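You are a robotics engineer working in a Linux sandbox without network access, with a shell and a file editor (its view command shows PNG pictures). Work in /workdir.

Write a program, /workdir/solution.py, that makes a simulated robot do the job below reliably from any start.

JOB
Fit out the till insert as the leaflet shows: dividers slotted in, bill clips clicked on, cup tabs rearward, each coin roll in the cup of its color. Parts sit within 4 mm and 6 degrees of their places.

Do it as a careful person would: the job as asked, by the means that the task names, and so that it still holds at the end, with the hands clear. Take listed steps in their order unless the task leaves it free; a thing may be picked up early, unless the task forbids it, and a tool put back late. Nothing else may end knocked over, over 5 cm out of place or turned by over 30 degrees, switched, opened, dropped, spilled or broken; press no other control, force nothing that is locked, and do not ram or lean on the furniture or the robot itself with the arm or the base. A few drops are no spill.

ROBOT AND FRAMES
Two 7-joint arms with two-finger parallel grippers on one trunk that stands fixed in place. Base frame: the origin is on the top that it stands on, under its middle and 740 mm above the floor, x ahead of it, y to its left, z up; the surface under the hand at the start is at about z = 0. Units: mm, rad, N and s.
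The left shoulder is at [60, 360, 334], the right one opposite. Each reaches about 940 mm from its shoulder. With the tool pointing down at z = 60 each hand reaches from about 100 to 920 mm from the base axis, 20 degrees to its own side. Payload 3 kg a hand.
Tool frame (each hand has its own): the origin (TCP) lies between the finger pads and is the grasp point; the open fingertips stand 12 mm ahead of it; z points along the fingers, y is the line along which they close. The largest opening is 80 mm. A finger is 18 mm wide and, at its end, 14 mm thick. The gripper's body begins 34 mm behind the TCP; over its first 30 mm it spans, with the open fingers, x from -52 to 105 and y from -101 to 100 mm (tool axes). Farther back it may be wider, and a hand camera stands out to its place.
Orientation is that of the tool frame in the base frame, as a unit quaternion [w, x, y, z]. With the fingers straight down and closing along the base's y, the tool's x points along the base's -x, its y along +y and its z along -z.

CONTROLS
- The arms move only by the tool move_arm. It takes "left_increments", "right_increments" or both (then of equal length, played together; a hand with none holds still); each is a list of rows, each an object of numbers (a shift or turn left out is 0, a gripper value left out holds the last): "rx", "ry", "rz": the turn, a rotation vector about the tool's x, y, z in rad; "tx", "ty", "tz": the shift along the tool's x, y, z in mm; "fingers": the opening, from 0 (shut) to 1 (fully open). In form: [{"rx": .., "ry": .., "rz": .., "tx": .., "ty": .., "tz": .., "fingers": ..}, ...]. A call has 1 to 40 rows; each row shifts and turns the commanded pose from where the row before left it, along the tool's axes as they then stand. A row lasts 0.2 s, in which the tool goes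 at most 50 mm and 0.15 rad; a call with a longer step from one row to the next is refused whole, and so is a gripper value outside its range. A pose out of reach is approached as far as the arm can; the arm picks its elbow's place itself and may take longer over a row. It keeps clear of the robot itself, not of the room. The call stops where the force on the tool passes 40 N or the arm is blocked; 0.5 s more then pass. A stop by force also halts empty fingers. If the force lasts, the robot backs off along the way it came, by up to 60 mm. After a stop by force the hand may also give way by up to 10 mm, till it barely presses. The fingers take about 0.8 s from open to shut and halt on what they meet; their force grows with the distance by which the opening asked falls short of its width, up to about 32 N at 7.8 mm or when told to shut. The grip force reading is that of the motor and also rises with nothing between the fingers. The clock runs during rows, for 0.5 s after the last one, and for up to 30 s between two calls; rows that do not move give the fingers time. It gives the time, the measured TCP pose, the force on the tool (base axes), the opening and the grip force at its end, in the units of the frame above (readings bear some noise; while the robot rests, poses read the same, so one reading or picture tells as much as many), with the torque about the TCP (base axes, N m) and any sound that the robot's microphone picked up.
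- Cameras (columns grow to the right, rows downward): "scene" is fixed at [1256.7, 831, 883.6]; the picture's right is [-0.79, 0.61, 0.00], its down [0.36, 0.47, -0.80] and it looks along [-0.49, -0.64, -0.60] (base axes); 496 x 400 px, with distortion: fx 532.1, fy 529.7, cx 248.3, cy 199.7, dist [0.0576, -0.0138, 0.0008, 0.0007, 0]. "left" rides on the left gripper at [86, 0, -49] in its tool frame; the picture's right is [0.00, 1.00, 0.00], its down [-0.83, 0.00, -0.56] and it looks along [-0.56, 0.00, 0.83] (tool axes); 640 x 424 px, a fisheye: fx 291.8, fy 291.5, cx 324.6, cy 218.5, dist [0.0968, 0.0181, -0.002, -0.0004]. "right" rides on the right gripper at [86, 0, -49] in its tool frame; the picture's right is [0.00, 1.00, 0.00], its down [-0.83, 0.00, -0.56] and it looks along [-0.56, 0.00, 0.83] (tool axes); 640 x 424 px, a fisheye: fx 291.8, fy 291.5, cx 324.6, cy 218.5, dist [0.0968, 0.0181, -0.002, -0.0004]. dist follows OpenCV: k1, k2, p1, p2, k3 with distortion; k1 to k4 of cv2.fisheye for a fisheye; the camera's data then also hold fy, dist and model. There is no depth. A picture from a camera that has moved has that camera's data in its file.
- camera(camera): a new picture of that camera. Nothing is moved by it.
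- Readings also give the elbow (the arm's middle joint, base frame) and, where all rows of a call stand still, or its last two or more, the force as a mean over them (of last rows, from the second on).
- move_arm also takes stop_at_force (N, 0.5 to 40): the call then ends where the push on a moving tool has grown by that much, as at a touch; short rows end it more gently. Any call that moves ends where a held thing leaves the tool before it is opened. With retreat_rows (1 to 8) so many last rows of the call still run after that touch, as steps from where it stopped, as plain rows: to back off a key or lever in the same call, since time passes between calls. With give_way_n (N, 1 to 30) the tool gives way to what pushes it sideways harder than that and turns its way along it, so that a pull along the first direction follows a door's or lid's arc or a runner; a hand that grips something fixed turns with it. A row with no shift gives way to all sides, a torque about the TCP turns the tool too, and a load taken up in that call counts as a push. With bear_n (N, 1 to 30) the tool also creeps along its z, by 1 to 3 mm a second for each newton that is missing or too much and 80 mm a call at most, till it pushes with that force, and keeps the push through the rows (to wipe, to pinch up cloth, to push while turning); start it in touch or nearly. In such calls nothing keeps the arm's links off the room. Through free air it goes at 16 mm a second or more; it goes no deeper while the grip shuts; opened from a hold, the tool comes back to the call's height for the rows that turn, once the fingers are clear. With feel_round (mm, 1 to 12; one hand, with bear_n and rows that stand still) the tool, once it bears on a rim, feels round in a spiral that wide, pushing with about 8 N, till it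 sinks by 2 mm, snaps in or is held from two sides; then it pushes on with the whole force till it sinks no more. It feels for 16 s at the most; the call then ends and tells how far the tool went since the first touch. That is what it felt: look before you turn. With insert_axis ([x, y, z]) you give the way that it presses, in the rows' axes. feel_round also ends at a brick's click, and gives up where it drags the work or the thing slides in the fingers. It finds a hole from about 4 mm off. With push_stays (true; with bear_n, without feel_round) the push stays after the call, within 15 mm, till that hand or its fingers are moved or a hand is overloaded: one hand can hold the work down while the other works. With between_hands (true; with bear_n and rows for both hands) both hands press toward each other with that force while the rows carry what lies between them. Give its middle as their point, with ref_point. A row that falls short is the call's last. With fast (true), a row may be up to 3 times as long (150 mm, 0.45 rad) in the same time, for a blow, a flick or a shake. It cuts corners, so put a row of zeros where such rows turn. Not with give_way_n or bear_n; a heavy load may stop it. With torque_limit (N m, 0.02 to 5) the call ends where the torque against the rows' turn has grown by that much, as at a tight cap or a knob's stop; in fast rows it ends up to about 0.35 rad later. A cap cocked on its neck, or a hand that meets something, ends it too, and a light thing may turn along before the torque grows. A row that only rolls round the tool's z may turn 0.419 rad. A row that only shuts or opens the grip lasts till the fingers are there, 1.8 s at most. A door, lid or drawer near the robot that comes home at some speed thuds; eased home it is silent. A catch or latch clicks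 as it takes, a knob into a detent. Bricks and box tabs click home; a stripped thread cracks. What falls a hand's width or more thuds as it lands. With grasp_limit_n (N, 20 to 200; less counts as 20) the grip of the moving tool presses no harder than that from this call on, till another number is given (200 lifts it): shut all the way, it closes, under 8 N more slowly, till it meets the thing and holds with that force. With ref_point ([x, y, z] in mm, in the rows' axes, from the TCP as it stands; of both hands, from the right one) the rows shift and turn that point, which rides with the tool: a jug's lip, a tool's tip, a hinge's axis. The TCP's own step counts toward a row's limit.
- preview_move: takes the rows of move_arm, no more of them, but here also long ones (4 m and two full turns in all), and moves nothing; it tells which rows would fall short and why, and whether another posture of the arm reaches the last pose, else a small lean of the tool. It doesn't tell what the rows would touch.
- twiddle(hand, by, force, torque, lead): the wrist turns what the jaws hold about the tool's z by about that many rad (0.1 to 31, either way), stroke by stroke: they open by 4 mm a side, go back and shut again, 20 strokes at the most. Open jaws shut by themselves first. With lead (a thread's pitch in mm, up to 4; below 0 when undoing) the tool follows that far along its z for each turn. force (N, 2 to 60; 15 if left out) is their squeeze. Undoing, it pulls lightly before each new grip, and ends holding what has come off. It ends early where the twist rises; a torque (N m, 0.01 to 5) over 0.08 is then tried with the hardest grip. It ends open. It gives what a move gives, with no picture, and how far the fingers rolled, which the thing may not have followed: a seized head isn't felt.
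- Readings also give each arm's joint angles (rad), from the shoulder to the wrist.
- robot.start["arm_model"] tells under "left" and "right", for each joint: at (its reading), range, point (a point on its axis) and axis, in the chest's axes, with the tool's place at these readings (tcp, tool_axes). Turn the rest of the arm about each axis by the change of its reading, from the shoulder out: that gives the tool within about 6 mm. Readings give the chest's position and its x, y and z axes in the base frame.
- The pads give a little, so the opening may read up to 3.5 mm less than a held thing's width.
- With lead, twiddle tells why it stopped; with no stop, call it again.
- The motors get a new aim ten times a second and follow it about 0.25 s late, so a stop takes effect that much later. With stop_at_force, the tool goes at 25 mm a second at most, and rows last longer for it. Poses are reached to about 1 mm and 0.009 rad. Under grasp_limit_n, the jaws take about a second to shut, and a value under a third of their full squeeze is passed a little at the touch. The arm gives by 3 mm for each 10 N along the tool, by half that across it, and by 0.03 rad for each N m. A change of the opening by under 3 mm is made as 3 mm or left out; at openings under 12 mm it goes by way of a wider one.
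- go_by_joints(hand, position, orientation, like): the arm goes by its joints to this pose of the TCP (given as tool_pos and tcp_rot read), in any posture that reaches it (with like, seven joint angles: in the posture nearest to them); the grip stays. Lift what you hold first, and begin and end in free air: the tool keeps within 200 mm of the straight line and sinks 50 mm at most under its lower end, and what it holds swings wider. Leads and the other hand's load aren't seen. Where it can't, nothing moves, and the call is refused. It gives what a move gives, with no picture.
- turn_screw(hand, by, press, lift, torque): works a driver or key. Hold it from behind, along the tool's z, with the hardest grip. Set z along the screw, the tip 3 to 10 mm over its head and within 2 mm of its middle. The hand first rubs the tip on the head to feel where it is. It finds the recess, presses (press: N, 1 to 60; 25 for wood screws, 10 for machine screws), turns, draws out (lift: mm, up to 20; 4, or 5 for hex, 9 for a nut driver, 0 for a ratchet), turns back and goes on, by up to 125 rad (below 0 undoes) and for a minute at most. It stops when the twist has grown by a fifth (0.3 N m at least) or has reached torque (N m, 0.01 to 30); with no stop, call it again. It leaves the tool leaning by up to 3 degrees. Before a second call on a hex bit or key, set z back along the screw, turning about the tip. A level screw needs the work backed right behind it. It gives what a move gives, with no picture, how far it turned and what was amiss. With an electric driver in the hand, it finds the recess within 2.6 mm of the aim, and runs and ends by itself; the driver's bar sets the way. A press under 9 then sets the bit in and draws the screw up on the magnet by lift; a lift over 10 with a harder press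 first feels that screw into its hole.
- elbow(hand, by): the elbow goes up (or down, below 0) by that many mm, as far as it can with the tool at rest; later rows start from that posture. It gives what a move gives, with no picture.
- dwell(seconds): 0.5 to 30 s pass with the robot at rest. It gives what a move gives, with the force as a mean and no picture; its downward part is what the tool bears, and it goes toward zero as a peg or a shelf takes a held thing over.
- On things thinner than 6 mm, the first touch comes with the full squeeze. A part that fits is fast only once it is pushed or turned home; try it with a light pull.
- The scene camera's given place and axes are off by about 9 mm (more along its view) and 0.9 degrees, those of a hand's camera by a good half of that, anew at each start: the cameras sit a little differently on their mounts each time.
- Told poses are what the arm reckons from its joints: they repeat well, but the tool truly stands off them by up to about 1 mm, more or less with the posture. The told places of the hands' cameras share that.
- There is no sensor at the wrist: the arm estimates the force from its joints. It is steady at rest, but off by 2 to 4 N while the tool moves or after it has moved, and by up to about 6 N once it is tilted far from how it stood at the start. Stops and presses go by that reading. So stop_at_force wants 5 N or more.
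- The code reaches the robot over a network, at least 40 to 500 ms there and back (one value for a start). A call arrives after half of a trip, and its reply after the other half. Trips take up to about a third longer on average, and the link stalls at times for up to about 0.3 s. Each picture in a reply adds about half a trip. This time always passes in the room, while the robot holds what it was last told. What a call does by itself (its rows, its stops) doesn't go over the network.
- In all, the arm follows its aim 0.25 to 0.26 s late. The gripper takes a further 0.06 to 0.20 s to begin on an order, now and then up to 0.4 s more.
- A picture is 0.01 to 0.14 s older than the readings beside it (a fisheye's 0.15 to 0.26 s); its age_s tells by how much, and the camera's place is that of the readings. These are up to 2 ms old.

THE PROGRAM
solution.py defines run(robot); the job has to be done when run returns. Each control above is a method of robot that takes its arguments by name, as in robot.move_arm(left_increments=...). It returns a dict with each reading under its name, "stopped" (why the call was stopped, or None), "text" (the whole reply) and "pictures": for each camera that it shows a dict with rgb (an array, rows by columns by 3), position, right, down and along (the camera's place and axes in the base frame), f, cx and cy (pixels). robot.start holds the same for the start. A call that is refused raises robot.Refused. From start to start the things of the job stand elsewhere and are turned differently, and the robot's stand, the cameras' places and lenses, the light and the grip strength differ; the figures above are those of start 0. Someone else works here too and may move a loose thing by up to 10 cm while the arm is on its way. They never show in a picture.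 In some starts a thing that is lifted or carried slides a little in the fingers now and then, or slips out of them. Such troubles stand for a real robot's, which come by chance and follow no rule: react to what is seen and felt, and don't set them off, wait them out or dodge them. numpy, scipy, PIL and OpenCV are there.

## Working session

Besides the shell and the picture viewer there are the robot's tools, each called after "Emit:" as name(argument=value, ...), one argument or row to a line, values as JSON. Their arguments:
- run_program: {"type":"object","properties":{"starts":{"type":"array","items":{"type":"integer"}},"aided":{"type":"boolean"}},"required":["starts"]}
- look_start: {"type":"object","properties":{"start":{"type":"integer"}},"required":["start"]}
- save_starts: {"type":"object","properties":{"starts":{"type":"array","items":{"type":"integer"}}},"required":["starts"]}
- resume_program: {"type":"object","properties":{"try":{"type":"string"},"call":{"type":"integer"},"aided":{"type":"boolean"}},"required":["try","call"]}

Start 0 reads:
time: 0.0
left_tool_pos: [549.0, 319.3, 327.0]
left_tcp_rot: [0.0, 0.002, 1.0, 0.001]
left_wrist_force: [0.0, 0.0, 0.0]
left_torque: [0.0, 0.0, 0.0]
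left_grip_width: 79.9
left_grip_force: 0.0
left_joint angles: [0.061, -0.162, 0.023, 2.269, 0.002, 1.035, 0.079]
left_elbow: [90.0, 356.1, 659.2]
right_tool_pos: [546.4, -259.5, 282.6]
right_tcp_rot: [0.0, 0.0, 1.0, 0.0]
right_wrist_force: [0.0, 0.0, 0.0]
right_torque: [0.0, 0.0, 0.0]
right_grip_width: 79.9
right_grip_force: 0.0
right_joint angles: [0.105, -0.093, 0.098, 2.313, 0.01, 0.922, 0.194]
right_elbow: [110.9, -346.9, 656.0]
chest position: [0.0, -0.0, 334.1]
chest axes: [[1.0, 0.0, 0.0], [0.0, 1.0, 0.0], [0.0, 0.0, 1.0]]
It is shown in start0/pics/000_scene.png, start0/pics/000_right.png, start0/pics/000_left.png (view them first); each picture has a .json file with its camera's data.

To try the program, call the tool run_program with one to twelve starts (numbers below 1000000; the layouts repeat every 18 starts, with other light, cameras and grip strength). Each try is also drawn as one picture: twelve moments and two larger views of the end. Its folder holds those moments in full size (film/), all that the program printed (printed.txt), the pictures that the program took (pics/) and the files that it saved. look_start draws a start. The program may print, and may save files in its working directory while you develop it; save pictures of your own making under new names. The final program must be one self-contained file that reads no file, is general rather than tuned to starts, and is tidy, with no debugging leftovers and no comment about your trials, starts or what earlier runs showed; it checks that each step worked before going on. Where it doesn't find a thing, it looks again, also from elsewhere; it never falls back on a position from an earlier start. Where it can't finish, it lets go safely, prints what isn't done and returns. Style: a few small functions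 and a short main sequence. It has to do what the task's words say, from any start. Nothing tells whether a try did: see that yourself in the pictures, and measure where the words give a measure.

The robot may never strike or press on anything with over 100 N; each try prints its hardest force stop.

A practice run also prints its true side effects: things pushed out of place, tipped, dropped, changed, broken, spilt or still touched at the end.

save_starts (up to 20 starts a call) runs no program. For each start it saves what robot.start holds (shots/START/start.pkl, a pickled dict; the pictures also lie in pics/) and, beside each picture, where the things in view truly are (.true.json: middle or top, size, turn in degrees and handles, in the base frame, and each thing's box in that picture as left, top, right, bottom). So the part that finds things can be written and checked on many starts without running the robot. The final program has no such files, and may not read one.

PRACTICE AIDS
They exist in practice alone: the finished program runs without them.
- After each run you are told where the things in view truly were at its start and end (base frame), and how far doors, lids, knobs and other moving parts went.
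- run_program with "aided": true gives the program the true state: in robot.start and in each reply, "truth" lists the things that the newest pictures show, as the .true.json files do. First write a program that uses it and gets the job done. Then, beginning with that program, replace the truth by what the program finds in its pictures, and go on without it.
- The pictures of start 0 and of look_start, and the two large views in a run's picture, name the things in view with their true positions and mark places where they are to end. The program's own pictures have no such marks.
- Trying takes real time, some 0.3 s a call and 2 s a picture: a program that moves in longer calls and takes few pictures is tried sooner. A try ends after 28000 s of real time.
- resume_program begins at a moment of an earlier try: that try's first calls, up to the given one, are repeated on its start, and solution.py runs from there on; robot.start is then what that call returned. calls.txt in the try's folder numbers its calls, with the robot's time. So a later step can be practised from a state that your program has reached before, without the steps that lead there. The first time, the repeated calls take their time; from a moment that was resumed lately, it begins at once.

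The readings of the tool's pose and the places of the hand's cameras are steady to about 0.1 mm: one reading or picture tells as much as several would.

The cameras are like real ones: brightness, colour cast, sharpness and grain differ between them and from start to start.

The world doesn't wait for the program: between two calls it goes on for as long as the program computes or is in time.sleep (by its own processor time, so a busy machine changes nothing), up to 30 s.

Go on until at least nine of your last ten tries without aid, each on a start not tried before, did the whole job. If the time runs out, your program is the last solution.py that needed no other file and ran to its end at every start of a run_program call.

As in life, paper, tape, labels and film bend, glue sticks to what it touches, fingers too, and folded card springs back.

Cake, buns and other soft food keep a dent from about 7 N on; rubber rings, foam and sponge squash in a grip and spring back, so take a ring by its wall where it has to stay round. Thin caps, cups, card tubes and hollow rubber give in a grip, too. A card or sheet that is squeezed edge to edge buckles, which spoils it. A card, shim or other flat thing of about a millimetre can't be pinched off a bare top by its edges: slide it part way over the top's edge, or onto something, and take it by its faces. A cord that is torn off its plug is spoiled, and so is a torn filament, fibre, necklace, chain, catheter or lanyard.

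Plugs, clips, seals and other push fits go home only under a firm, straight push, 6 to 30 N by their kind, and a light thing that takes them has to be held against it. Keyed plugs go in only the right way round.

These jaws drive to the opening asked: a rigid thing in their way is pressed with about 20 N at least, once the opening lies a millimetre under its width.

```bash
cd /workdir; ls -laR . | head -50; cat start0/pics/*.json; nproc; free -g; python3 -c "import cv2, scipy, numpy; print(cv2.__version__, scipy.__version__, numpy.__version__)"
```

```text
.:
total 16
drwxr-xr-x  4 agent agent 4096 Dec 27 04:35 .
drwxr-xr-x 22 root  root  4096 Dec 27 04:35 ..
drwxr-xr-x  2 agent agent 4096 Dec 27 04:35 pics
drwxr-xr-x  3 agent agent 4096 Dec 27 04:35 start0

./pics:
total 8
drwxr-xr-x 2 agent agent 4096 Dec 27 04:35 .
drwxr-xr-x 4 agent agent 4096 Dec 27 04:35 ..

./start0:
total 12
drwxr-xr-x 3 agent agent 4096 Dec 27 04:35 .
drwxr-xr-x 4 agent agent 4096 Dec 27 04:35 ..
drwxr-xr-x 2 agent agent 4096 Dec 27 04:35 pics

./start0/pics:
total 1192
drwxr-xr-x 2 agent agent   4096 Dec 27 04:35 .
drwxr-xr-x 3 agent agent   4096 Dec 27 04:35 ..
-rw-r--r-- 1 agent agent    268 Jan  1  1970 000_left.json
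-rw-r--r-- 1 agent agent 398546 Jan  1  1970 000_left.png
-rw-r--r-- 1 agent agent    268 Jan  1  1970 000_right.json
-rw-r--r-- 1 agent agent 422964 Jan  1  1970 000_right.png
-rw-r--r-- 1 agent agent    273 Jan  1  1970 000_scene.json
-rw-r--r-- 1 agent agent 371676 Jan  1  1970 000_scene.png
{"position": [462.5, 320.6, 376.5], "right": [0.0036, 1.0, 0.0031], "down": [0.8271, -0.0046, 0.5621], "along": [0.5621, 0.0005, -0.8271], "f": 291.8, "cx": 324.6, "cy": 218.5, "fy": 291.5, "dist": [0.0968, 0.0181, -0.002, -0.0004], "model": "fisheye", "age_s": 0.221}{"position": [460.2, -259.9, 332.6], "right": [-0.0008, 1.0, -0.0001], "down": [0.827, 0.0007, 0.5621], "along": [0.5621, 0.0004, -0.827], "f": 291.8, "cx": 324.6, "cy": 218.5, "fy": 291.5, "dist": [0.0968, 0.0181, -0.002, -0.0004], "model": "fisheye", "age_s": 0.199}{"position": [1256.7, 831.0, 883.6], "right": [-0.7945, 0.6073, 0.0], "down": [0.3621, 0.4737, -0.8028], "along": [-0.4875, -0.6379, -0.5962], "f": 532.1, "cx": 248.3, "cy": 199.7, "fy": 529.7, "dist": [0.0576, -0.0138, 0.0008, 0.0007, 0], "model": "radial", "age_s": 0.04}2
               total        used        free      shared  buff/cache   available
Mem:               3           0           3           0           0           3
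Swap:              0           0           0
4.12.0 1.16.1 2.3.5
```

View /workdir/start0/pics/000_scene.png

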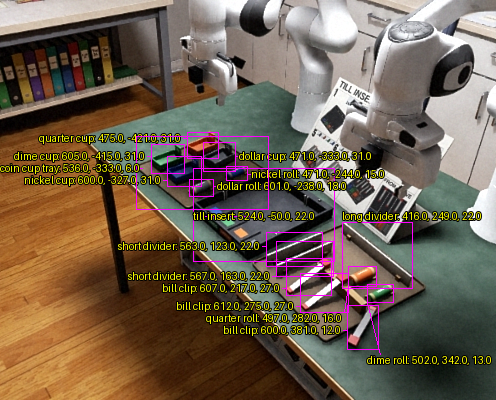

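View /workdir/start0/pics/000_right.png

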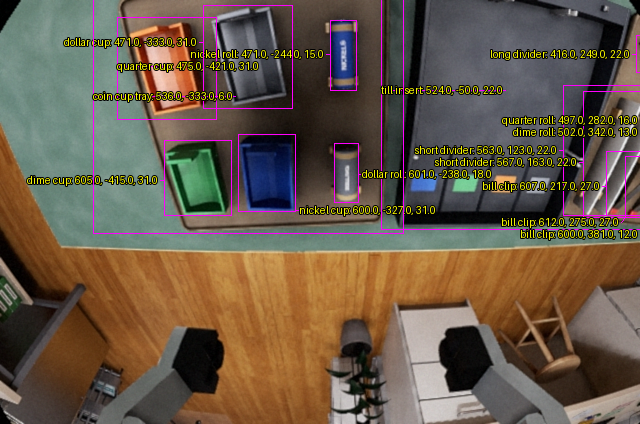

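View /workdir/start0/pics/000_left.png

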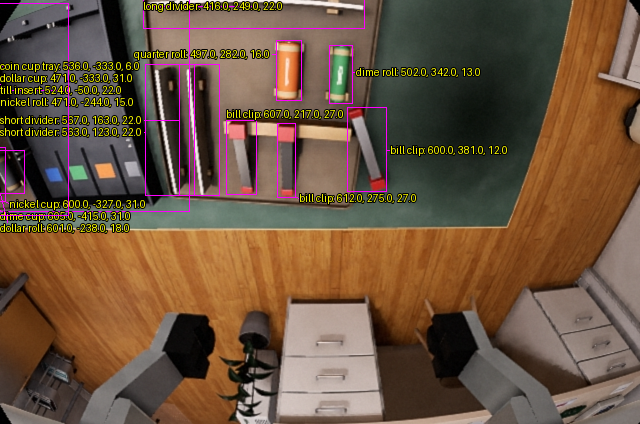

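Emit:
save_starts(
  starts=[0,1,2,3,4,5,6,7,8,9,10,11,12,13,14,15,16,17],
)

```text
shots/0: start.pkl, pics/000_scene.true.json, pics/000_right.true.json, pics/000_left.true.json
shots/1: start.pkl, pics/000_scene.true.json, pics/000_right.true.json, pics/000_left.true.json
shots/2: start.pkl, pics/000_scene.true.json, pics/000_right.true.json, pics/000_left.true.json
shots/3: start.pkl, pics/000_scene.true.json, pics/000_right.true.json, pics/000_left.true.json
shots/4: start.pkl, pics/000_scene.true.json, pics/000_right.true.json, pics/000_left.true.json
shots/5: start.pkl, pics/000_scene.true.json, pics/000_right.true.json, pics/000_left.true.json
shots/6: start.pkl, pics/000_scene.true.json, pics/000_right.true.json, pics/000_left.true.json
shots/7: start.pkl, pics/000_scene.true.json, pics/000_right.true.json, pics/000_left.true.json
shots/8: start.pkl, pics/000_scene.true.json, pics/000_right.true.json, pics/000_left.true.json
shots/9: start.pkl, pics/000_scene.true.json, pics/000_right.true.json, pics/000_left.true.json
shots/10: start.pkl, pics/000_scene.true.json, pics/000_right.true.json, pics/000_left.true.json
shots/11: start.pkl, pics/000_scene.true.json, pics/000_right.true.json, pics/000_left.true.json
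shots/12: start.pkl, pics/000_scene.true.json, pics/000_right.true.json, pics/000_left.true.json
shots/13: start.pkl, pics/000_scene.true.json, pics/000_right.true.json, pics/000_left.true.json
shots/14: start.pkl, pics/000_scene.true.json, pics/000_right.true.json, pics/000_left.true.json
shots/15: start.pkl, pics/000_scene.true.json, pics/000_right.true.json, pics/000_left.true.json
shots/16: start.pkl, pics/000_scene.true.json, pics/000_right.true.json, pics/000_left.true.json
shots/17: start.pkl, pics/000_scene.true.json, pics/000_right.true.json, pics/000_left.true.json
```

```bash
cd /workdir; ls -la shots/0 shots/0/pics; cat shots/0/pics/000_scene.true.json; echo; python3 -c "
import pickle
d=pickle.load(open('shots/0/start.pkl','rb'))
for k,v in d.items():
    if k=='pictures':
        for c,p in v.items(): print(c,{a:(b.shape if a=='rgb' else b) for a,b in p.items()})
    else: print(k,repr(v))
"
```

```text
shots/0:
total 2192
drwxr-xr-x  3 agent agent    4096 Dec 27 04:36 .
drwxr-xr-x 20 agent agent    4096 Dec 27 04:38 ..
drwxr-xr-x  2 agent agent    4096 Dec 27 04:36 pics
-rw-r--r--  1 agent agent 2228315 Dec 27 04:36 start.pkl

shots/0/pics:
total 1188
drwxr-xr-x 2 agent agent   4096 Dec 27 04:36 .
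drwxr-xr-x 3 agent agent   4096 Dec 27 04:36 ..
-rw-r--r-- 1 agent agent    268 Jan  1  1970 000_left.json
-rw-r--r-- 1 agent agent 392098 Jan  1  1970 000_left.png
-rw-r--r-- 1 agent agent   2638 Jan  1  1970 000_left.true.json
-rw-r--r-- 1 agent agent    268 Jan  1  1970 000_right.json
-rw-r--r-- 1 agent agent 421764 Jan  1  1970 000_right.png
-rw-r--r-- 1 agent agent   2670 Jan  1  1970 000_right.true.json
-rw-r--r-- 1 agent agent    273 Jan  1  1970 000_scene.json
-rw-r--r-- 1 agent agent 367601 Jan  1  1970 000_scene.png
-rw-r--r-- 1 agent agent   2681 Jan  1  1970 000_scene.true.json
{"time_s": 0.0, "things": [{"name": "till insert", "centre": [524.0, -50.0, 22.0], "size": [242.0, 287.0, 43.0], "yaw": 90.0, "tilt": 0, "foot_top_z": [0.0, 43.0], "box": [193, 168, 334, 261]}, {"name": "long divider", "centre": [416.0, 249.0, 22.0], "size": [231.0, 9.0, 36.0], "yaw": 85.0, "tilt": 0, "foot_top_z": [4.0, 40.0], "box": [342, 222, 412, 288]}, {"name": "short divider", "centre": [563.0, 123.0, 22.0], "size": [165.0, 4.0, 36.0], "yaw": 175.0, "tilt": 0, "foot_top_z": [4.0, 40.0], "box": [266, 232, 322, 266]}, {"name": "short divider", "centre": [567.0, 163.0, 22.0], "size": [165.0, 4.0, 36.0], "yaw": 175.0, "tilt": 0, "foot_top_z": [4.0, 40.0], "box": [276, 241, 333, 276]}, {"name": "nickel cup", "centre": [600.0, -327.0, 31.0], "size": [56.0, 84.0, 54.0], "yaw": 89.0, "tilt": 0, "foot_top_z": [4.0, 58.0], "box": [167, 156, 201, 186]}, {"name": "nickel roll", "centre": [471.0, -244.0, 15.0], "size": [22.0, 66.0, 22.0], "yaw": 93.0, "tilt": 0, "foot_top_z": [4.0, 26.0], "box": [226, 166, 247, 180]}, {"name": "dime cup", "centre": [605.0, -415.0, 31.0], "size": [56.0, 84.0, 54.0], "yaw": 92.0, "tilt": 0, "foot_top_z": [4.0, 58.0], "box": [151, 144, 184, 173]}, {"name": "dime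 roll", "centre": [502.0, 342.0, 13.0], "size": [19.0, 66.0, 19.0], "yaw": 85.0, "tilt": 0, "foot_top_z": [4.0, 23.0], "box": [367, 284, 393, 302]}, {"name": "quarter cup", "centre": [475.0, -421.0, 31.0], "size": [56.0, 84.0, 54.0], "yaw": 95.0, "tilt": 0, "foot_top_z": [4.0, 58.0], "box": [187, 132, 218, 158]}, {"name": "quarter roll", "centre": [497.0, 282.0, 16.0], "size": [25.0, 66.0, 25.0], "yaw": 85.0, "tilt": 0, "foot_top_z": [4.0, 29.0], "box": [348, 266, 376, 286]}, {"name": "dollar cup", "centre": [471.0, -333.0, 31.0], "size": [56.0, 84.0, 54.0], "yaw": 98.0, "tilt": 0, "foot_top_z": [4.0, 58.0], "box": [203, 142, 235, 171]}, {"name": "dollar roll", "centre": [601.0, -238.0, 18.0], "size": [27.0, 66.0, 27.0], "yaw": 93.0, "tilt": 0, "foot_top_z": [4.0, 31.0], "box": [189, 179, 213, 196]}, {"name": "bill clip", "centre": [607.0, 217.0, 27.0], "size": [20.0, 113.0, 46.0], "yaw": 85.0, "tilt": 0, "foot_top_z": [4.0, 51.0], "box": [286, 258, 331, 295]}, {"name": "bill clip", "centre": [612.0, 275.0, 27.0], "size": [20.0, 113.0, 46.0], "yaw": 85.0, "tilt": 0, "foot_top_z": [4.0, 51.0], "box": [300, 273, 348, 312]}, {"name": "bill clip", "centre": [600.0, 381.0, 12.0], "size": [20.0, 113.0, 46.0], "yaw": -70.0, "tilt": 19, "foot_top_z": [-29.0, 52.0], "box": [347, 305, 378, 349]}, {"name": "coin cup tray", "centre": [536.0, -333.0, 6.0], "size": [280.0, 300.0, 11.0], "yaw": 93.0, "tilt": 0, "foot_top_z": [0.0, 11.0], "box": [136, 136, 268, 209]}]}
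stopped None
text 'time: 0.0\nleft_tool_pos: [549.0, 319.3, 327.0]\nleft_tcp_rot: [0.0, 0.002, 1.0, 0.001]\nleft_wrist_force: [0.0, 0.0, 0.0]\nleft_torque: [0.0, 0.0, 0.0]\nleft_grip_width: 79.9\nleft_grip_force: 0.0\nleft_joint angles: [0.061, -0.162, 0.023, 2.269, 0.002, 1.035, 0.079]\nleft_elbow: [90.0, 356.1, 659.2]\nright_tool_pos: [546.4, -259.5, 282.6]\nright_tcp_rot: [0.0, 0.0, 1.0, 0.0]\nright_wrist_force: [0.0, 0.0, 0.0]\nright_torque: [0.0, 0.0, 0.0]\nright_grip_width: 79.9\nright_grip_force: 0.0\nright_joint angles: [0.105, -0.093, 0.098, 2.313, 0.01, 0.922, 0.194]\nright_elbow: [110.9, -346.9, 656.0]\nchest position: [0.0, -0.0, 334.1]\nchest axes: [[1.0, 0.0, 0.0], [0.0, 1.0, 0.0], [0.0, 0.0, 1.0]]'
time 0.0
left_tool_pos [549.0, 319.3, 327.0]
left_tcp_rot [0.0, 0.002, 1.0, 0.001]
left_wrist_force [0.0, 0.0, 0.0]
left_torque [0.0, 0.0, 0.0]
left_grip_width 79.9
left_grip_force 0.0
left_joint angles [0.061, -0.162, 0.023, 2.269, 0.002, 1.035, 0.079]
left_elbow [90.0, 356.1, 659.2]
right_tool_pos [546.4, -259.5, 282.6]
right_tcp_rot [0.0, 0.0, 1.0, 0.0]
right_wrist_force [0.0, 0.0, 0.0]
right_torque [0.0, 0.0, 0.0]
right_grip_width 79.9
right_grip_force 0.0
right_joint angles [0.105, -0.093, 0.098, 2.313, 0.01, 0.922, 0.194]
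right_elbow [110.9, -346.9, 656.0]
chest position [0.0, -0.0, 334.1]
chest axes [[1.0, 0.0, 0.0], [0.0, 1.0, 0.0], [0.0, 0.0, 1.0]]
scene {'position': array([1256.7,  831. ,  883.6]), 'right': array([-0.7945,  0.6073,  0.    ]), 'down': array([ 0.3621,  0.4737, -0.8028]), 'along': array([-0.4875, -0.6379, -0.5962]), 'f': 532.1, 'cx': 248.3, 'cy': 199.7, 'fy': 529.7, 'dist': array([ 0.0576, -0.0138,  0.0008,  0.0007,  0.    ]), 'model': 'radial', 'age_s': 0.04, 'rgb': (400, 496, 3)}
right {'position': array([ 460.2, -259.9,  332.6]), 'right': array([-8.e-04,  1.e+00, -1.e-04]), 'down': array([8.270e-01, 7.000e-04, 5.621e-01]), 'along': array([ 5.621e-01,  4.000e-04, -8.270e-01]), 'f': 291.8, 'cx': 324.6, 'cy': 218.5, 'fy': 291.5, 'dist': array([ 0.0968,  0.0181, -0.002 , -0.0004]), 'model': 'fisheye', 'age_s': 0.199, 'rgb': (424, 640, 3)}
left {'position': array([462.5, 320.6, 376.5]), 'right': array([0.0036, 1.    , 0.0031]), 'down': array([ 0.8271, -0.0046,  0.5621]), 'along': array([ 5.621e-01,  5.000e-04, -8.271e-01]), 'f': 291.8, 'cx': 324.6, 'cy': 218.5, 'fy': 291.5, 'dist': array([ 0.0968,  0.0181, -0.002 , -0.0004]), 'model': 'fisheye', 'age_s': 0.221, 'rgb': (424, 640, 3)}
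arm_model {'left': {'at': [0.06039, -0.16179, 0.02286, 2.26858, 0.0014, 1.03515, 0.07854], 'range': [[-2.86234, 2.86234], [-1.72788, 1.72788], [-2.86234, 2.86234], [0.10472, 3.03687], [-2.86234, 2.86234], [-0.57596, 3.12414], [-3.64774, 2.07694]], 'point': [[60.0, 360.0, 0.0], [60.0, 360.0, 0.0], [9.2, 363.1, 311.9], [90.3, 356.3, 325.2], [461.4, 325.9, 200.0], [461.4, 325.9, 200.0], [549.1, 319.0, 93.0]], 'axis': [[0.0, 0.0, -1.0], [0.0604, 0.9982, 0.0], [0.1608, -0.0097, -0.9869], [0.0828, 0.9966, 0.0037], [-0.8569, 0.0693, 0.5107], [0.0821, 0.9966, 0.0025], [0.0003, -0.0026, 1.0]], 'slides': [False, False, False, False, False, False, False], 'tcp': [549.0, 319.2, -7.0], 'tool_axes': [[-1.0, 0.0036, 0.0003], [0.0036, 1.0, 0.0026], [-0.0003, 0.0026, -1.0]]}, 'right': {'at': [0.10472, -0.09285, 0.09756, 2.31256, 0.01117, 0.92188, 0.1946], 'range': [[-2.86234, 2.86234], [-1.72788, 1.72788], [-2.86234, 2.86234], [0.10472, 3.03687], [-2.86234, 2.86234], [-0.57596, 3.12414], [-3.64774, 2.07694]], 'point': [[60.0, -360.0, 0.0], [60.0, -360.0, 0.0], [30.9, -363.1, 314.7], [111.3, -346.5, 322.3], [460.1, -276.6, 155.8], [460.1, -276.6, 155.8], [546.4, -259.6, 48.8]], 'axis': [[0.0, 0.0, 1.0], [-0.1046, 0.9945, 0.0], [-0.0922, -0.0097, 0.9957], [-0.2006, 0.9796, -0.009], [0.7813, 0.1544, -0.6047], [-0.194, 0.981, -0.0002], [-0.0003, -0.0003, -1.0]], 'slides': [False, False, False, False, False, False, False], 'tcp': [546.4, -259.6, -51.2], 'tool_axes': [[-1.0, -0.0007, 0.0003], [-0.0007, 1.0, -0.0003], [-0.0003, -0.0003, -1.0]]}}
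```

```bash
cd /workdir; mkdir -p v; cat > mont.py <<'E'
import cv2,sys,numpy as np
def mont(files,cols,out,scale=1):
    ims=[cv2.imread(f) if isinstance(f,str) else f for f in files]
    ims=[cv2.resize(i,None,fx=scale,fy=scale,interpolation=cv2.INTER_CUBIC if scale>1 else cv2.INTER_AREA) for i in ims]
    h=max(i.shape[0] for i in ims); w=max(i.shape[1] for i in ims)
    rows=(len(ims)+cols-1)//cols
    M=np.zeros((rows*h,cols*w,3),np.uint8)
    for k,i in enumerate(ims):
        M[k//cols*h:k//cols*h+i.shape[0],k%cols*w:k%cols*w+i.shape[1]]=i
    cv2.imwrite(out,M)
if __name__=='__main__':
    mont(sys.argv[4:],int(sys.argv[2]),sys.argv[1],float(sys.argv[3]))
E
python3 mont.py v/a.png 3 1 shots/{0,1,2,3,4,5,6,7,8}/pics/000_scene.png
python3 mont.py v/b.png 3 1 shots/{9,10,11,12,13,14,15,16,17}/pics/000_scene.png
python3 - <<'E'
import json
for s in range(18):
    d=json.load(open(f'/workdir/shots/{s}/pics/000_scene.true.json'))
    print(s)
    print('  '+'; '.join(f"{t['name']} {t['centre'][0]:.0f},{t['centre'][1]:.0f},{t['centre'][2]:.0f} y{t['yaw']:.0f}"+(f" t{t['tilt']}" if t['tilt'] else '') for t in d['things']))
E
```

```text
0
  till insert 524,-50,22 y90; long divider 416,249,22 y85; short divider 563,123,22 y175; short divider 567,163,22 y175; nickel cup 600,-327,31 y89; nickel roll 471,-244,15 y93; dime cup 605,-415,31 y92; dime roll 502,342,13 y85; quarter cup 475,-421,31 y95; quarter roll 497,282,16 y85; dollar cup 471,-333,31 y98; dollar roll 601,-238,18 y93; bill clip 607,217,27 y85; bill clip 612,275,27 y85; bill clip 600,381,12 y-70 t19; coin cup tray 536,-333,6 y93
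1
  till insert 538,52,22 y91; long divider 415,340,22 y91; short divider 574,230,22 y-179; short divider 573,270,22 y-179; nickel cup 582,-241,31 y83; nickel roll 462,-145,15 y87; dime cup 577,-329,31 y86; dime roll 491,441,13 y91; quarter cup 447,-322,31 y89; quarter roll 494,365,16 y-10; dollar cup 461,-220,31 y-99; dollar roll 592,-153,18 y87; bill clip 506,305,14 y-150 t90; bill clip 615,357,14 y-89 t90; bill clip 602,483,11 y161 t15; coin cup tray 517,-241,6 y87
2
  till insert 543,69,22 y90; long divider 447,350,22 y90; short divider 605,240,22 y-180; short divider 605,280,22 y-180; nickel cup 578,-213,31 y104; nickel roll 470,-148,15 y90; dime cup 582,-311,31 y66; dime roll 524,451,13 y90; quarter cup 465,-325,31 y92; quarter roll 520,342,16 y130; dollar cup 465,-237,31 y95; dollar roll 600,-148,18 y90; bill clip 640,337,27 y90; bill clip 640,395,27 y90; bill clip 639,453,27 y90; divider tray 564,351,17 y90
3
  till insert 512,-56,22 y86; long divider 364,241,22 y92; short divider 525,135,22 y-178; short divider 524,175,22 y-178; nickel cup 545,-337,31 y86; nickel roll 420,-248,15 y90; dime cup 530,-430,31 y85; dime roll 438,344,13 y92; quarter cup 415,-425,31 y92; quarter roll 419,220,16 y175; dollar cup 415,-337,31 y95; dollar roll 550,-248,18 y90; bill clip 557,233,27 y92; bill clip 578,295,14 y24 t90; bill clip 624,352,19 y-178 t89; divider tray 481,245,17 y92
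4
  till insert 504,50,22 y91; long divider 413,340,22 y90; short divider 570,228,22 y180; short divider 570,268,22 y180; nickel cup 609,-239,31 y82; nickel roll 489,-143,15 y86; dime cup 603,-327,31 y85; dime roll 490,440,13 y90; quarter cup 473,-319,31 y88; quarter roll 482,353,16 y-169; dollar cup 479,-231,31 y91; dollar roll 619,-151,18 y86; bill clip 606,325,27 y90; bill clip 606,383,27 y90; bill clip 639,544,10 y17 t90; divider tray 530,340,17 y90
5
  till insert 507,47,22 y92; long divider 430,338,22 y91; short divider 589,228,22 y-179; short divider 589,268,22 y-179; nickel cup 595,-237,31 y86; nickel roll 470,-148,15 y90; dime cup 595,-325,31 y89; dime roll 509,323,13 y-113; quarter cup 465,-325,31 y92; quarter roll 507,379,16 y91; dollar cup 465,-237,31 y95; dollar roll 600,-148,18 y90; bill clip 623,326,27 y91; bill clip 622,384,27 y91; bill clip 562,476,19 y-14 t90; divider tray 548,339,17 y91
6
  till insert 470,14,22 y93; long divider 359,298,22 y90; short divider 518,187,22 y-180; short divider 518,227,22 y-180; nickel cup 578,-282,31 y-68; nickel roll 447,-199,15 y88; dime cup 567,-380,31 y87; dime roll 436,399,13 y90; quarter cup 437,-376,31 y90; quarter roll 437,339,16 y90; dollar cup 448,-274,31 y-14; dollar roll 564,-199,18 y-83 t14; bill clip 447,284,14 y-156 t90; bill clip 560,292,14 y104 t90; bill clip 630,410,18 y-171 t90; divider tray 477,299,17 y90
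7
  till insert 510,-44,22 y90; long divider 412,255,22 y87; short divider 564,136,22 y177; short divider 566,176,22 y177; nickel cup 620,-327,31 y93; nickel roll 470,-248,15 y90; dime cup 595,-425,31 y89; dime roll 485,230,13 y-12; quarter cup 465,-425,31 y92; quarter roll 491,291,16 y87; dollar cup 465,-337,31 y95; dollar roll 600,-248,18 y90; bill clip 604,231,27 y87; bill clip 650,303,14 y47 t90; bill clip 561,408,16 y-132 t90; divider tray 529,250,17 y87
8
  till insert 506,54,22 y89; long divider 429,336,22 y93; short divider 592,232,22 y-177; short divider 590,272,22 y-177; nickel cup 595,-237,31 y86; nickel roll 470,-148,15 y90; dime cup 595,-325,31 y89; dime roll 501,440,13 y93; quarter cup 465,-325,31 y92; quarter roll 504,380,16 y93; dollar cup 466,-220,31 y-96; dollar roll 569,-149,18 y108 t5; bill clip 622,331,27 y93; bill clip 619,389,27 y93; bill clip 617,447,27 y93; divider tray 546,342,17 y93
9
  till insert 512,54,22 y89; long divider 412,377,22 y81; short divider 551,242,22 y171; short divider 557,282,22 y171; nickel cup 599,-235,31 y86; nickel roll 474,-146,15 y90; dime cup 598,-323,31 y89; dime roll 504,464,13 y81; quarter cup 468,-323,31 y92; quarter roll 495,405,16 y81; dollar cup 471,-247,31 y93; dollar roll 604,-146,18 y90; bill clip 509,324,14 y138 t90; bill clip 609,390,27 y81; bill clip 679,487,17 y-112 t90; divider tray 528,359,17 y81
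10
  till insert 526,-28,22 y91; long divider 436,252,22 y91; short divider 595,142,22 y-179; short divider 595,182,22 y-179; nickel cup 595,-337,31 y86; nickel roll 512,-425,15 y154; dime cup 595,-425,31 y89; dime roll 512,353,13 y91; quarter cup 441,-427,31 y-1; quarter roll 509,250,16 y99; dollar cup 465,-337,31 y95; dollar roll 600,-248,18 y90; bill clip 630,240,27 y91; bill clip 629,298,27 y91; bill clip 644,339,14 y-107 t90; divider tray 554,254,17 y91
11
  till insert 509,51,22 y91; long divider 428,363,22 y87; short divider 581,245,22 y177; short divider 583,284,22 y177; nickel cup 603,-239,31 y84; nickel roll 482,-145,15 y88; dime cup 600,-327,31 y87; dime roll 510,460,13 y87; quarter cup 438,-324,31 y-11; quarter roll 508,400,16 y87; dollar cup 473,-234,31 y93; dollar roll 612,-151,18 y88; bill clip 621,340,27 y87; bill clip 623,398,27 y87; bill clip 631,459,16 y71 t90; divider tray 546,358,17 y87
12
  till insert 524,-50,22 y90; long divider 434,230,22 y90; short divider 592,118,22 y180; short divider 592,158,22 y180; nickel cup 595,-337,31 y86; nickel roll 496,-276,15 y82; dime cup 595,-425,31 y89; dime roll 512,330,13 y90; quarter cup 465,-425,31 y92; quarter roll 512,270,16 y90; dollar cup 465,-337,31 y95; dollar roll 600,-248,18 y90; bill clip 627,215,27 y90; bill clip 627,273,27 y90; bill clip 559,365,12 y-4 t19; divider tray 552,230,17 y90
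13
  till insert 524,-50,22 y90; long divider 411,228,22 y91; short divider 571,120,22 y-179; short divider 570,160,22 y-179; nickel cup 610,-333,31 y-17; nickel roll 521,-216,15 y-88; dime cup 595,-425,31 y89; dime roll 486,330,13 y91; quarter cup 465,-425,31 y92; quarter roll 487,270,16 y91; dollar cup 465,-337,31 y95; dollar roll 699,-249,14 y178; bill clip 649,207,14 y-102 t90; bill clip 603,276,27 y91; bill clip 601,334,27 y91; coin cup tray 530,-340,6 y90
14
  till insert 516,65,22 y89; long divider 443,366,22 y86; short divider 593,243,22 y176; short divider 595,283,22 y176; nickel cup 593,-232,31 y84; nickel roll 472,-138,15 y88; dime cup 563,-321,31 y0; dime roll 528,460,13 y86; quarter cup 459,-314,31 y90; quarter roll 512,365,16 y-65; dollar cup 463,-227,31 y93; dollar roll 602,-143,18 y88; bill clip 634,338,27 y87; bill clip 642,386,14 y-88 t90; bill clip 643,453,27 y86; coin cup tray 528,-232,6 y88
15
  till insert 512,48,22 y90; long divider 440,360,22 y83; short divider 583,229,22 y173; short divider 588,269,22 y173; nickel cup 615,-220,31 y44; nickel roll 469,-142,15 y90; dime cup 594,-319,31 y89; dime roll 544,471,13 y-90 t1; quarter cup 464,-319,31 y92; quarter roll 523,332,16 y58; dollar cup 464,-231,31 y95; dollar roll 599,-142,18 y90; bill clip 630,322,27 y83; bill clip 637,379,27 y83; bill clip 644,437,27 y83; divider tray 557,345,17 y83
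16
  till insert 507,50,22 y87; long divider 419,340,22 y89; short divider 575,226,22 y179; short divider 575,266,22 y179; nickel cup 647,-224,31 y88; nickel roll 489,-149,15 y88; dime cup 596,-317,31 y31; dime roll 497,439,13 y89; quarter cup 478,-326,31 y90; quarter roll 500,354,16 y39; dollar cup 481,-238,31 y93; dollar roll 619,-153,18 y88; bill clip 611,322,27 y89; bill clip 612,380,27 y89; bill clip 647,436,16 y36 t90; coin cup tray 546,-243,6 y88
17
  till insert 508,43,22 y90; long divider 443,348,22 y89; short divider 598,232,22 y179; short divider 598,272,22 y179; nickel cup 595,-237,31 y86; nickel roll 470,-148,15 y90; dime cup 595,-325,31 y89; dime roll 522,446,13 y89; quarter cup 465,-325,31 y92; quarter roll 521,386,16 y89; dollar cup 468,-223,31 y14; dollar roll 600,-148,18 y90; bill clip 573,336,14 y-99 t90; bill clip 636,386,27 y89; bill clip 658,427,14 y25 t90; divider tray 560,345,17 y89
```

View /workdir/v/a.png

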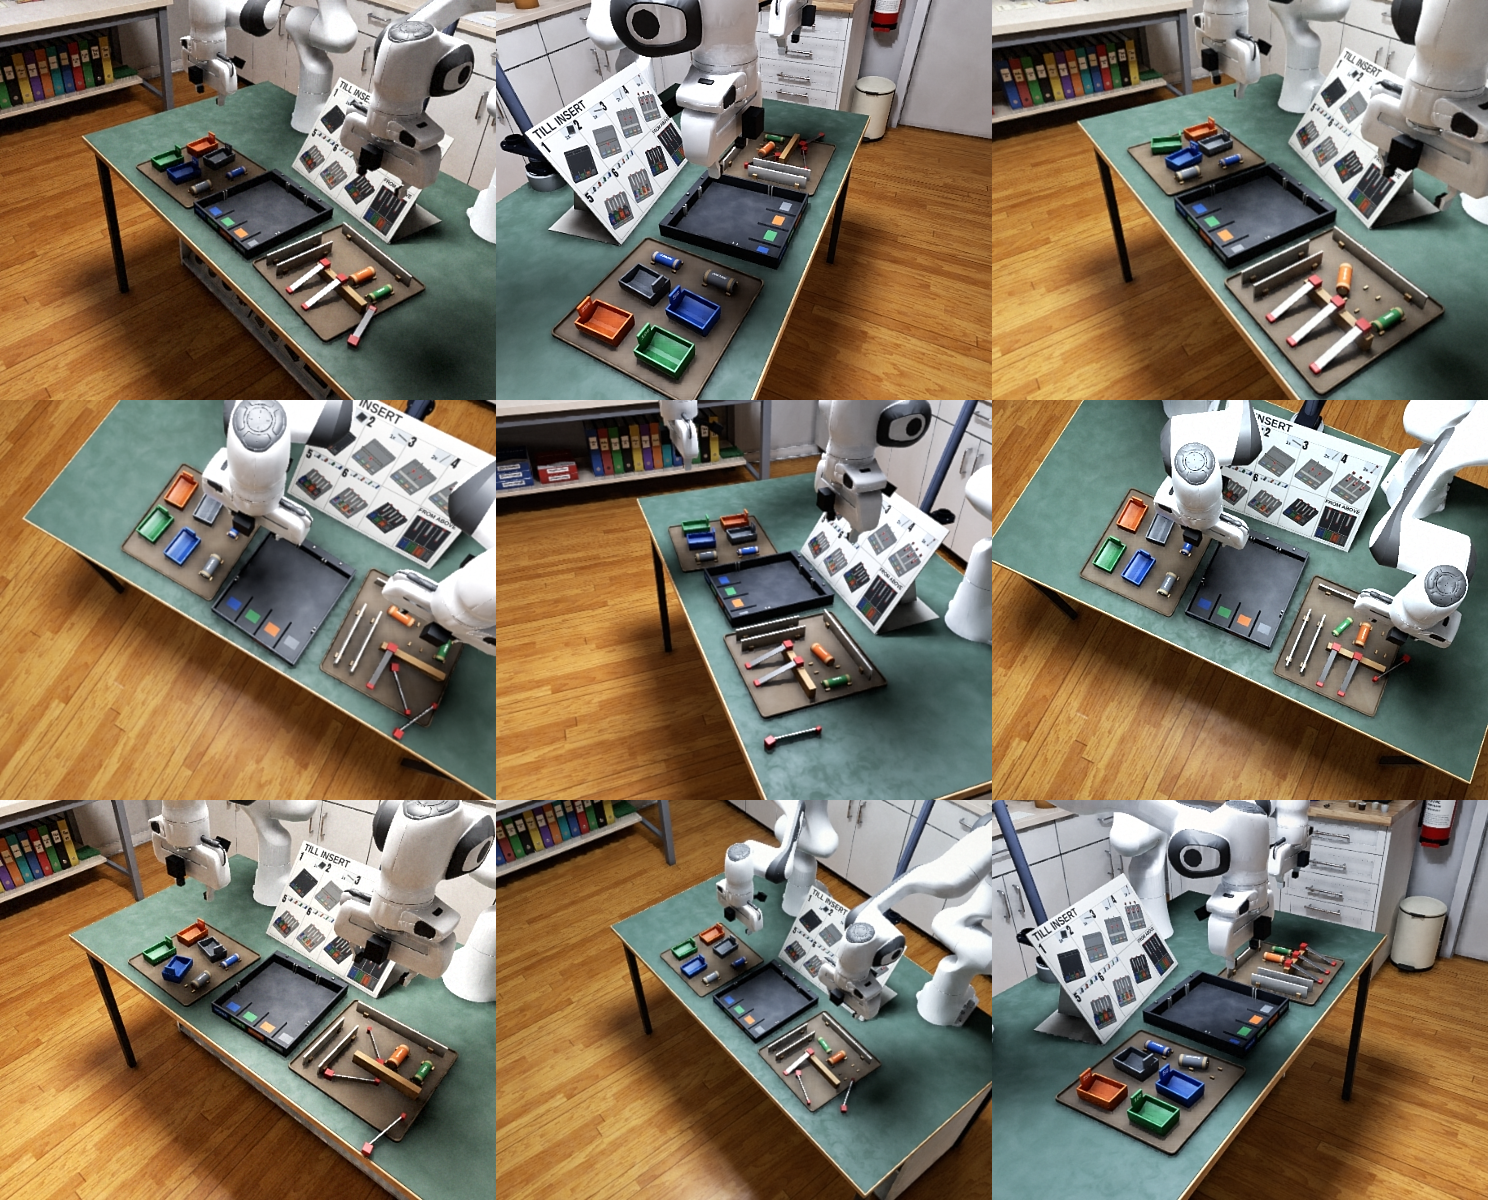

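View /workdir/v/b.png

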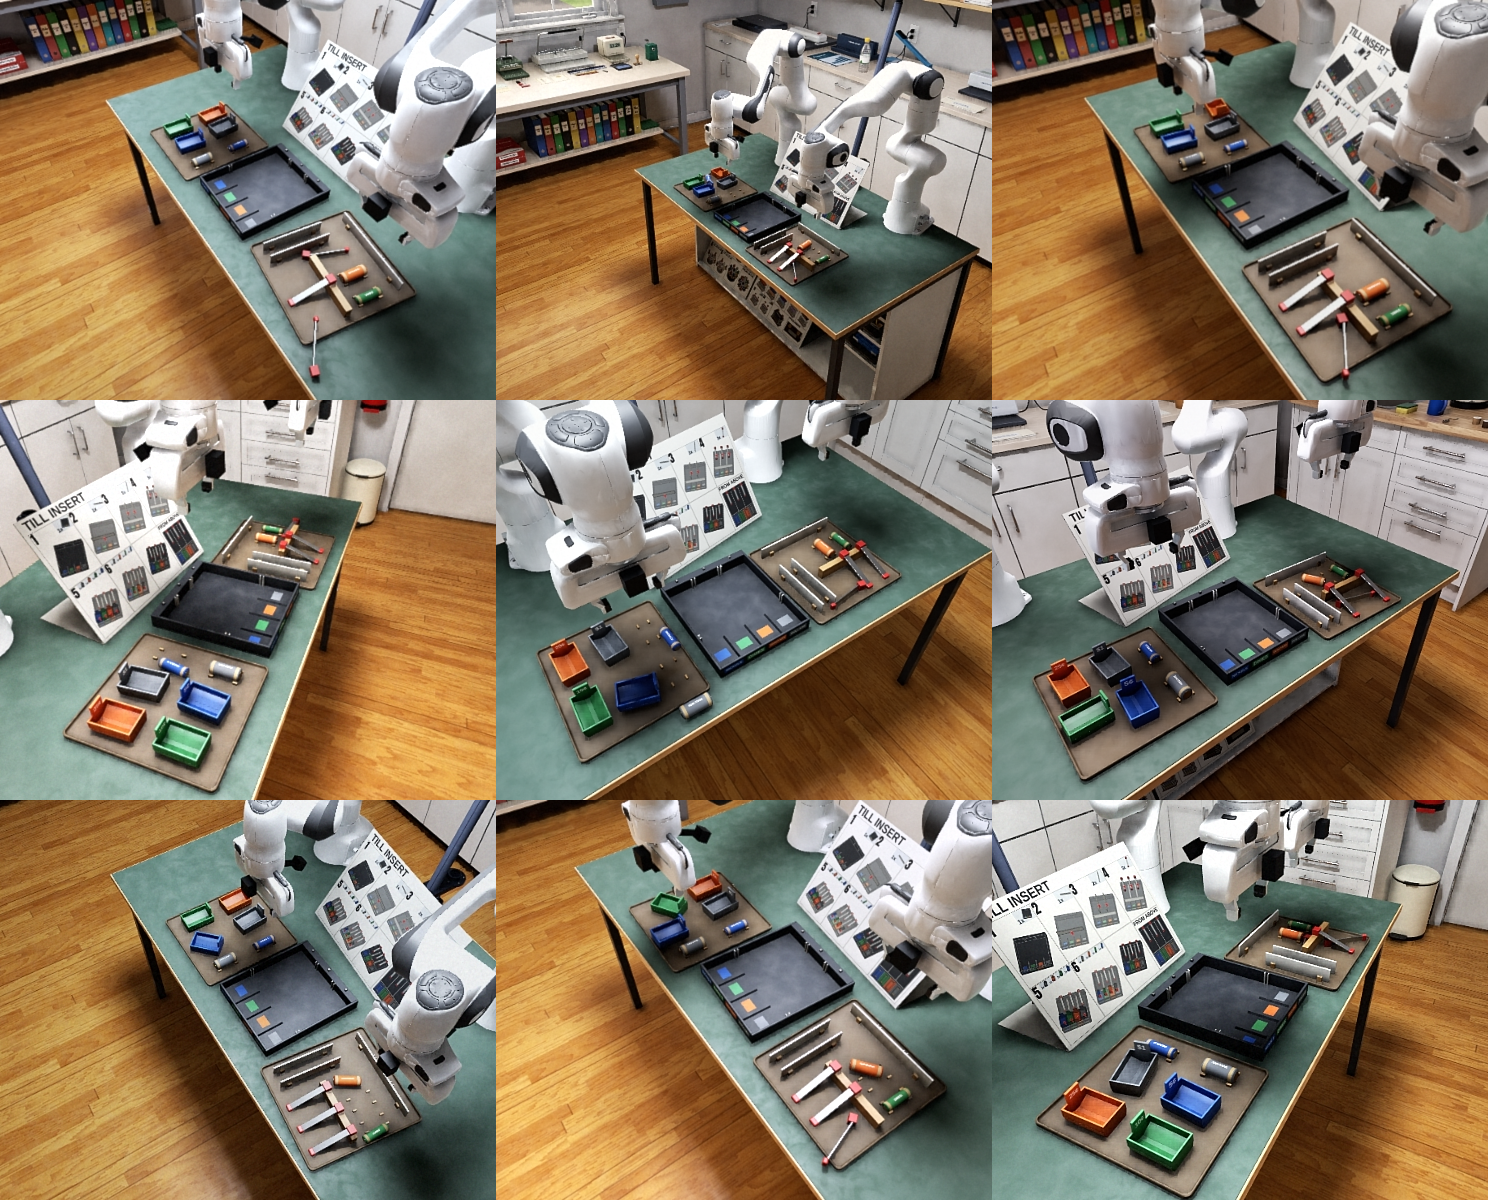

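```bash
cd /workdir; python3 - <<'E'
import cv2
from mont import mont
mont([cv2.imread(f'shots/{s}/pics/000_left.png')[:260,60:560] for s in range(18)],3,'v/c.png')
E
```

```text
(no output)
```

View /workdir/v/c.png

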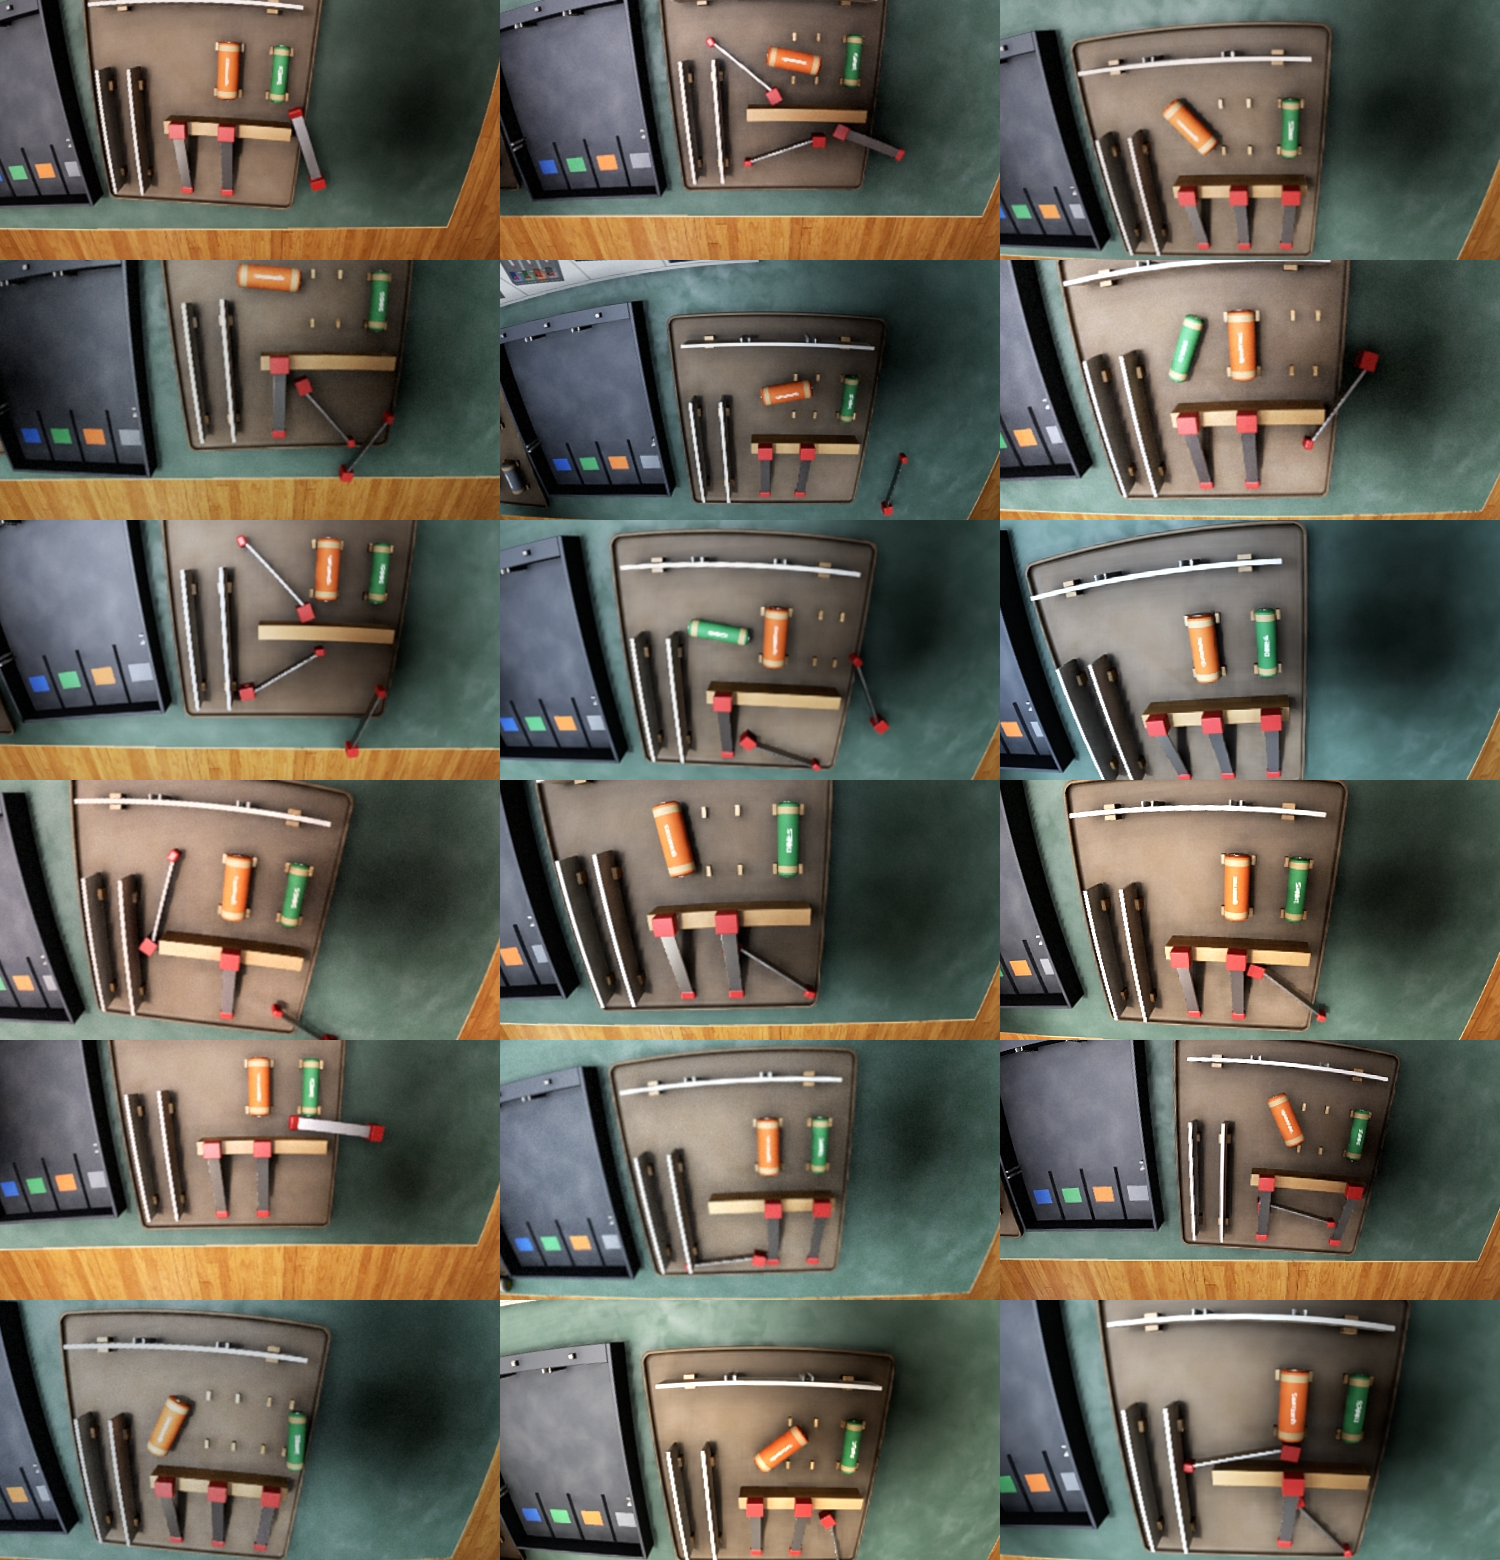

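Emit:
look_start(
  start=3,
)

```text
time: 0.0
left_tool_pos: [519.7, 212.2, 317.4]
left_tcp_rot: [0.0, -0.001, 1.0, 0.0]
left_wrist_force: [0.0, 0.0, 0.0]
left_torque: [0.0, 0.0, 0.0]
left_grip_width: 80.0
left_grip_force: 0.1
left_joint angles: [0.188, -0.178, 0.119, 2.311, 0.026, 1.007, 0.293]
left_elbow: [83.0, 346.1, 660.0]
right_tool_pos: [509.0, -146.1, 312.0]
right_tcp_rot: [0.0, 0.0, 1.0, 0.0]
right_wrist_force: [0.0, 0.0, 0.0]
right_torque: [0.0, 0.0, 0.0]
right_grip_width: 80.0
right_grip_force: 0.1
right_joint angles: [0.199, -0.131, 0.239, 2.271, 0.037, 0.997, 0.415]
right_elbow: [94.0, -333.0, 657.9]
chest position: [-0.1, 0.1, 334.0]
chest axes: [[1.0, 0.0, 0.0], [0.0, 1.0, 0.0], [0.0, 0.0, 1.0]]
pictures: runs/002_start3/pics/000_scene.png, runs/002_start3/pics/000_right.png, runs/002_start3/pics/000_left.png
```

```bash
cd /workdir; ls -R runs | head -20; python3 mont.py v/a.png 1 2.5 runs/002_start3/pics/000_scene.png
```

```text
runs:
002_start3

runs/002_start3:
pics

runs/002_start3/pics:
000_left.json
000_left.png
000_right.json
000_right.png
000_scene.json
000_scene.png
```

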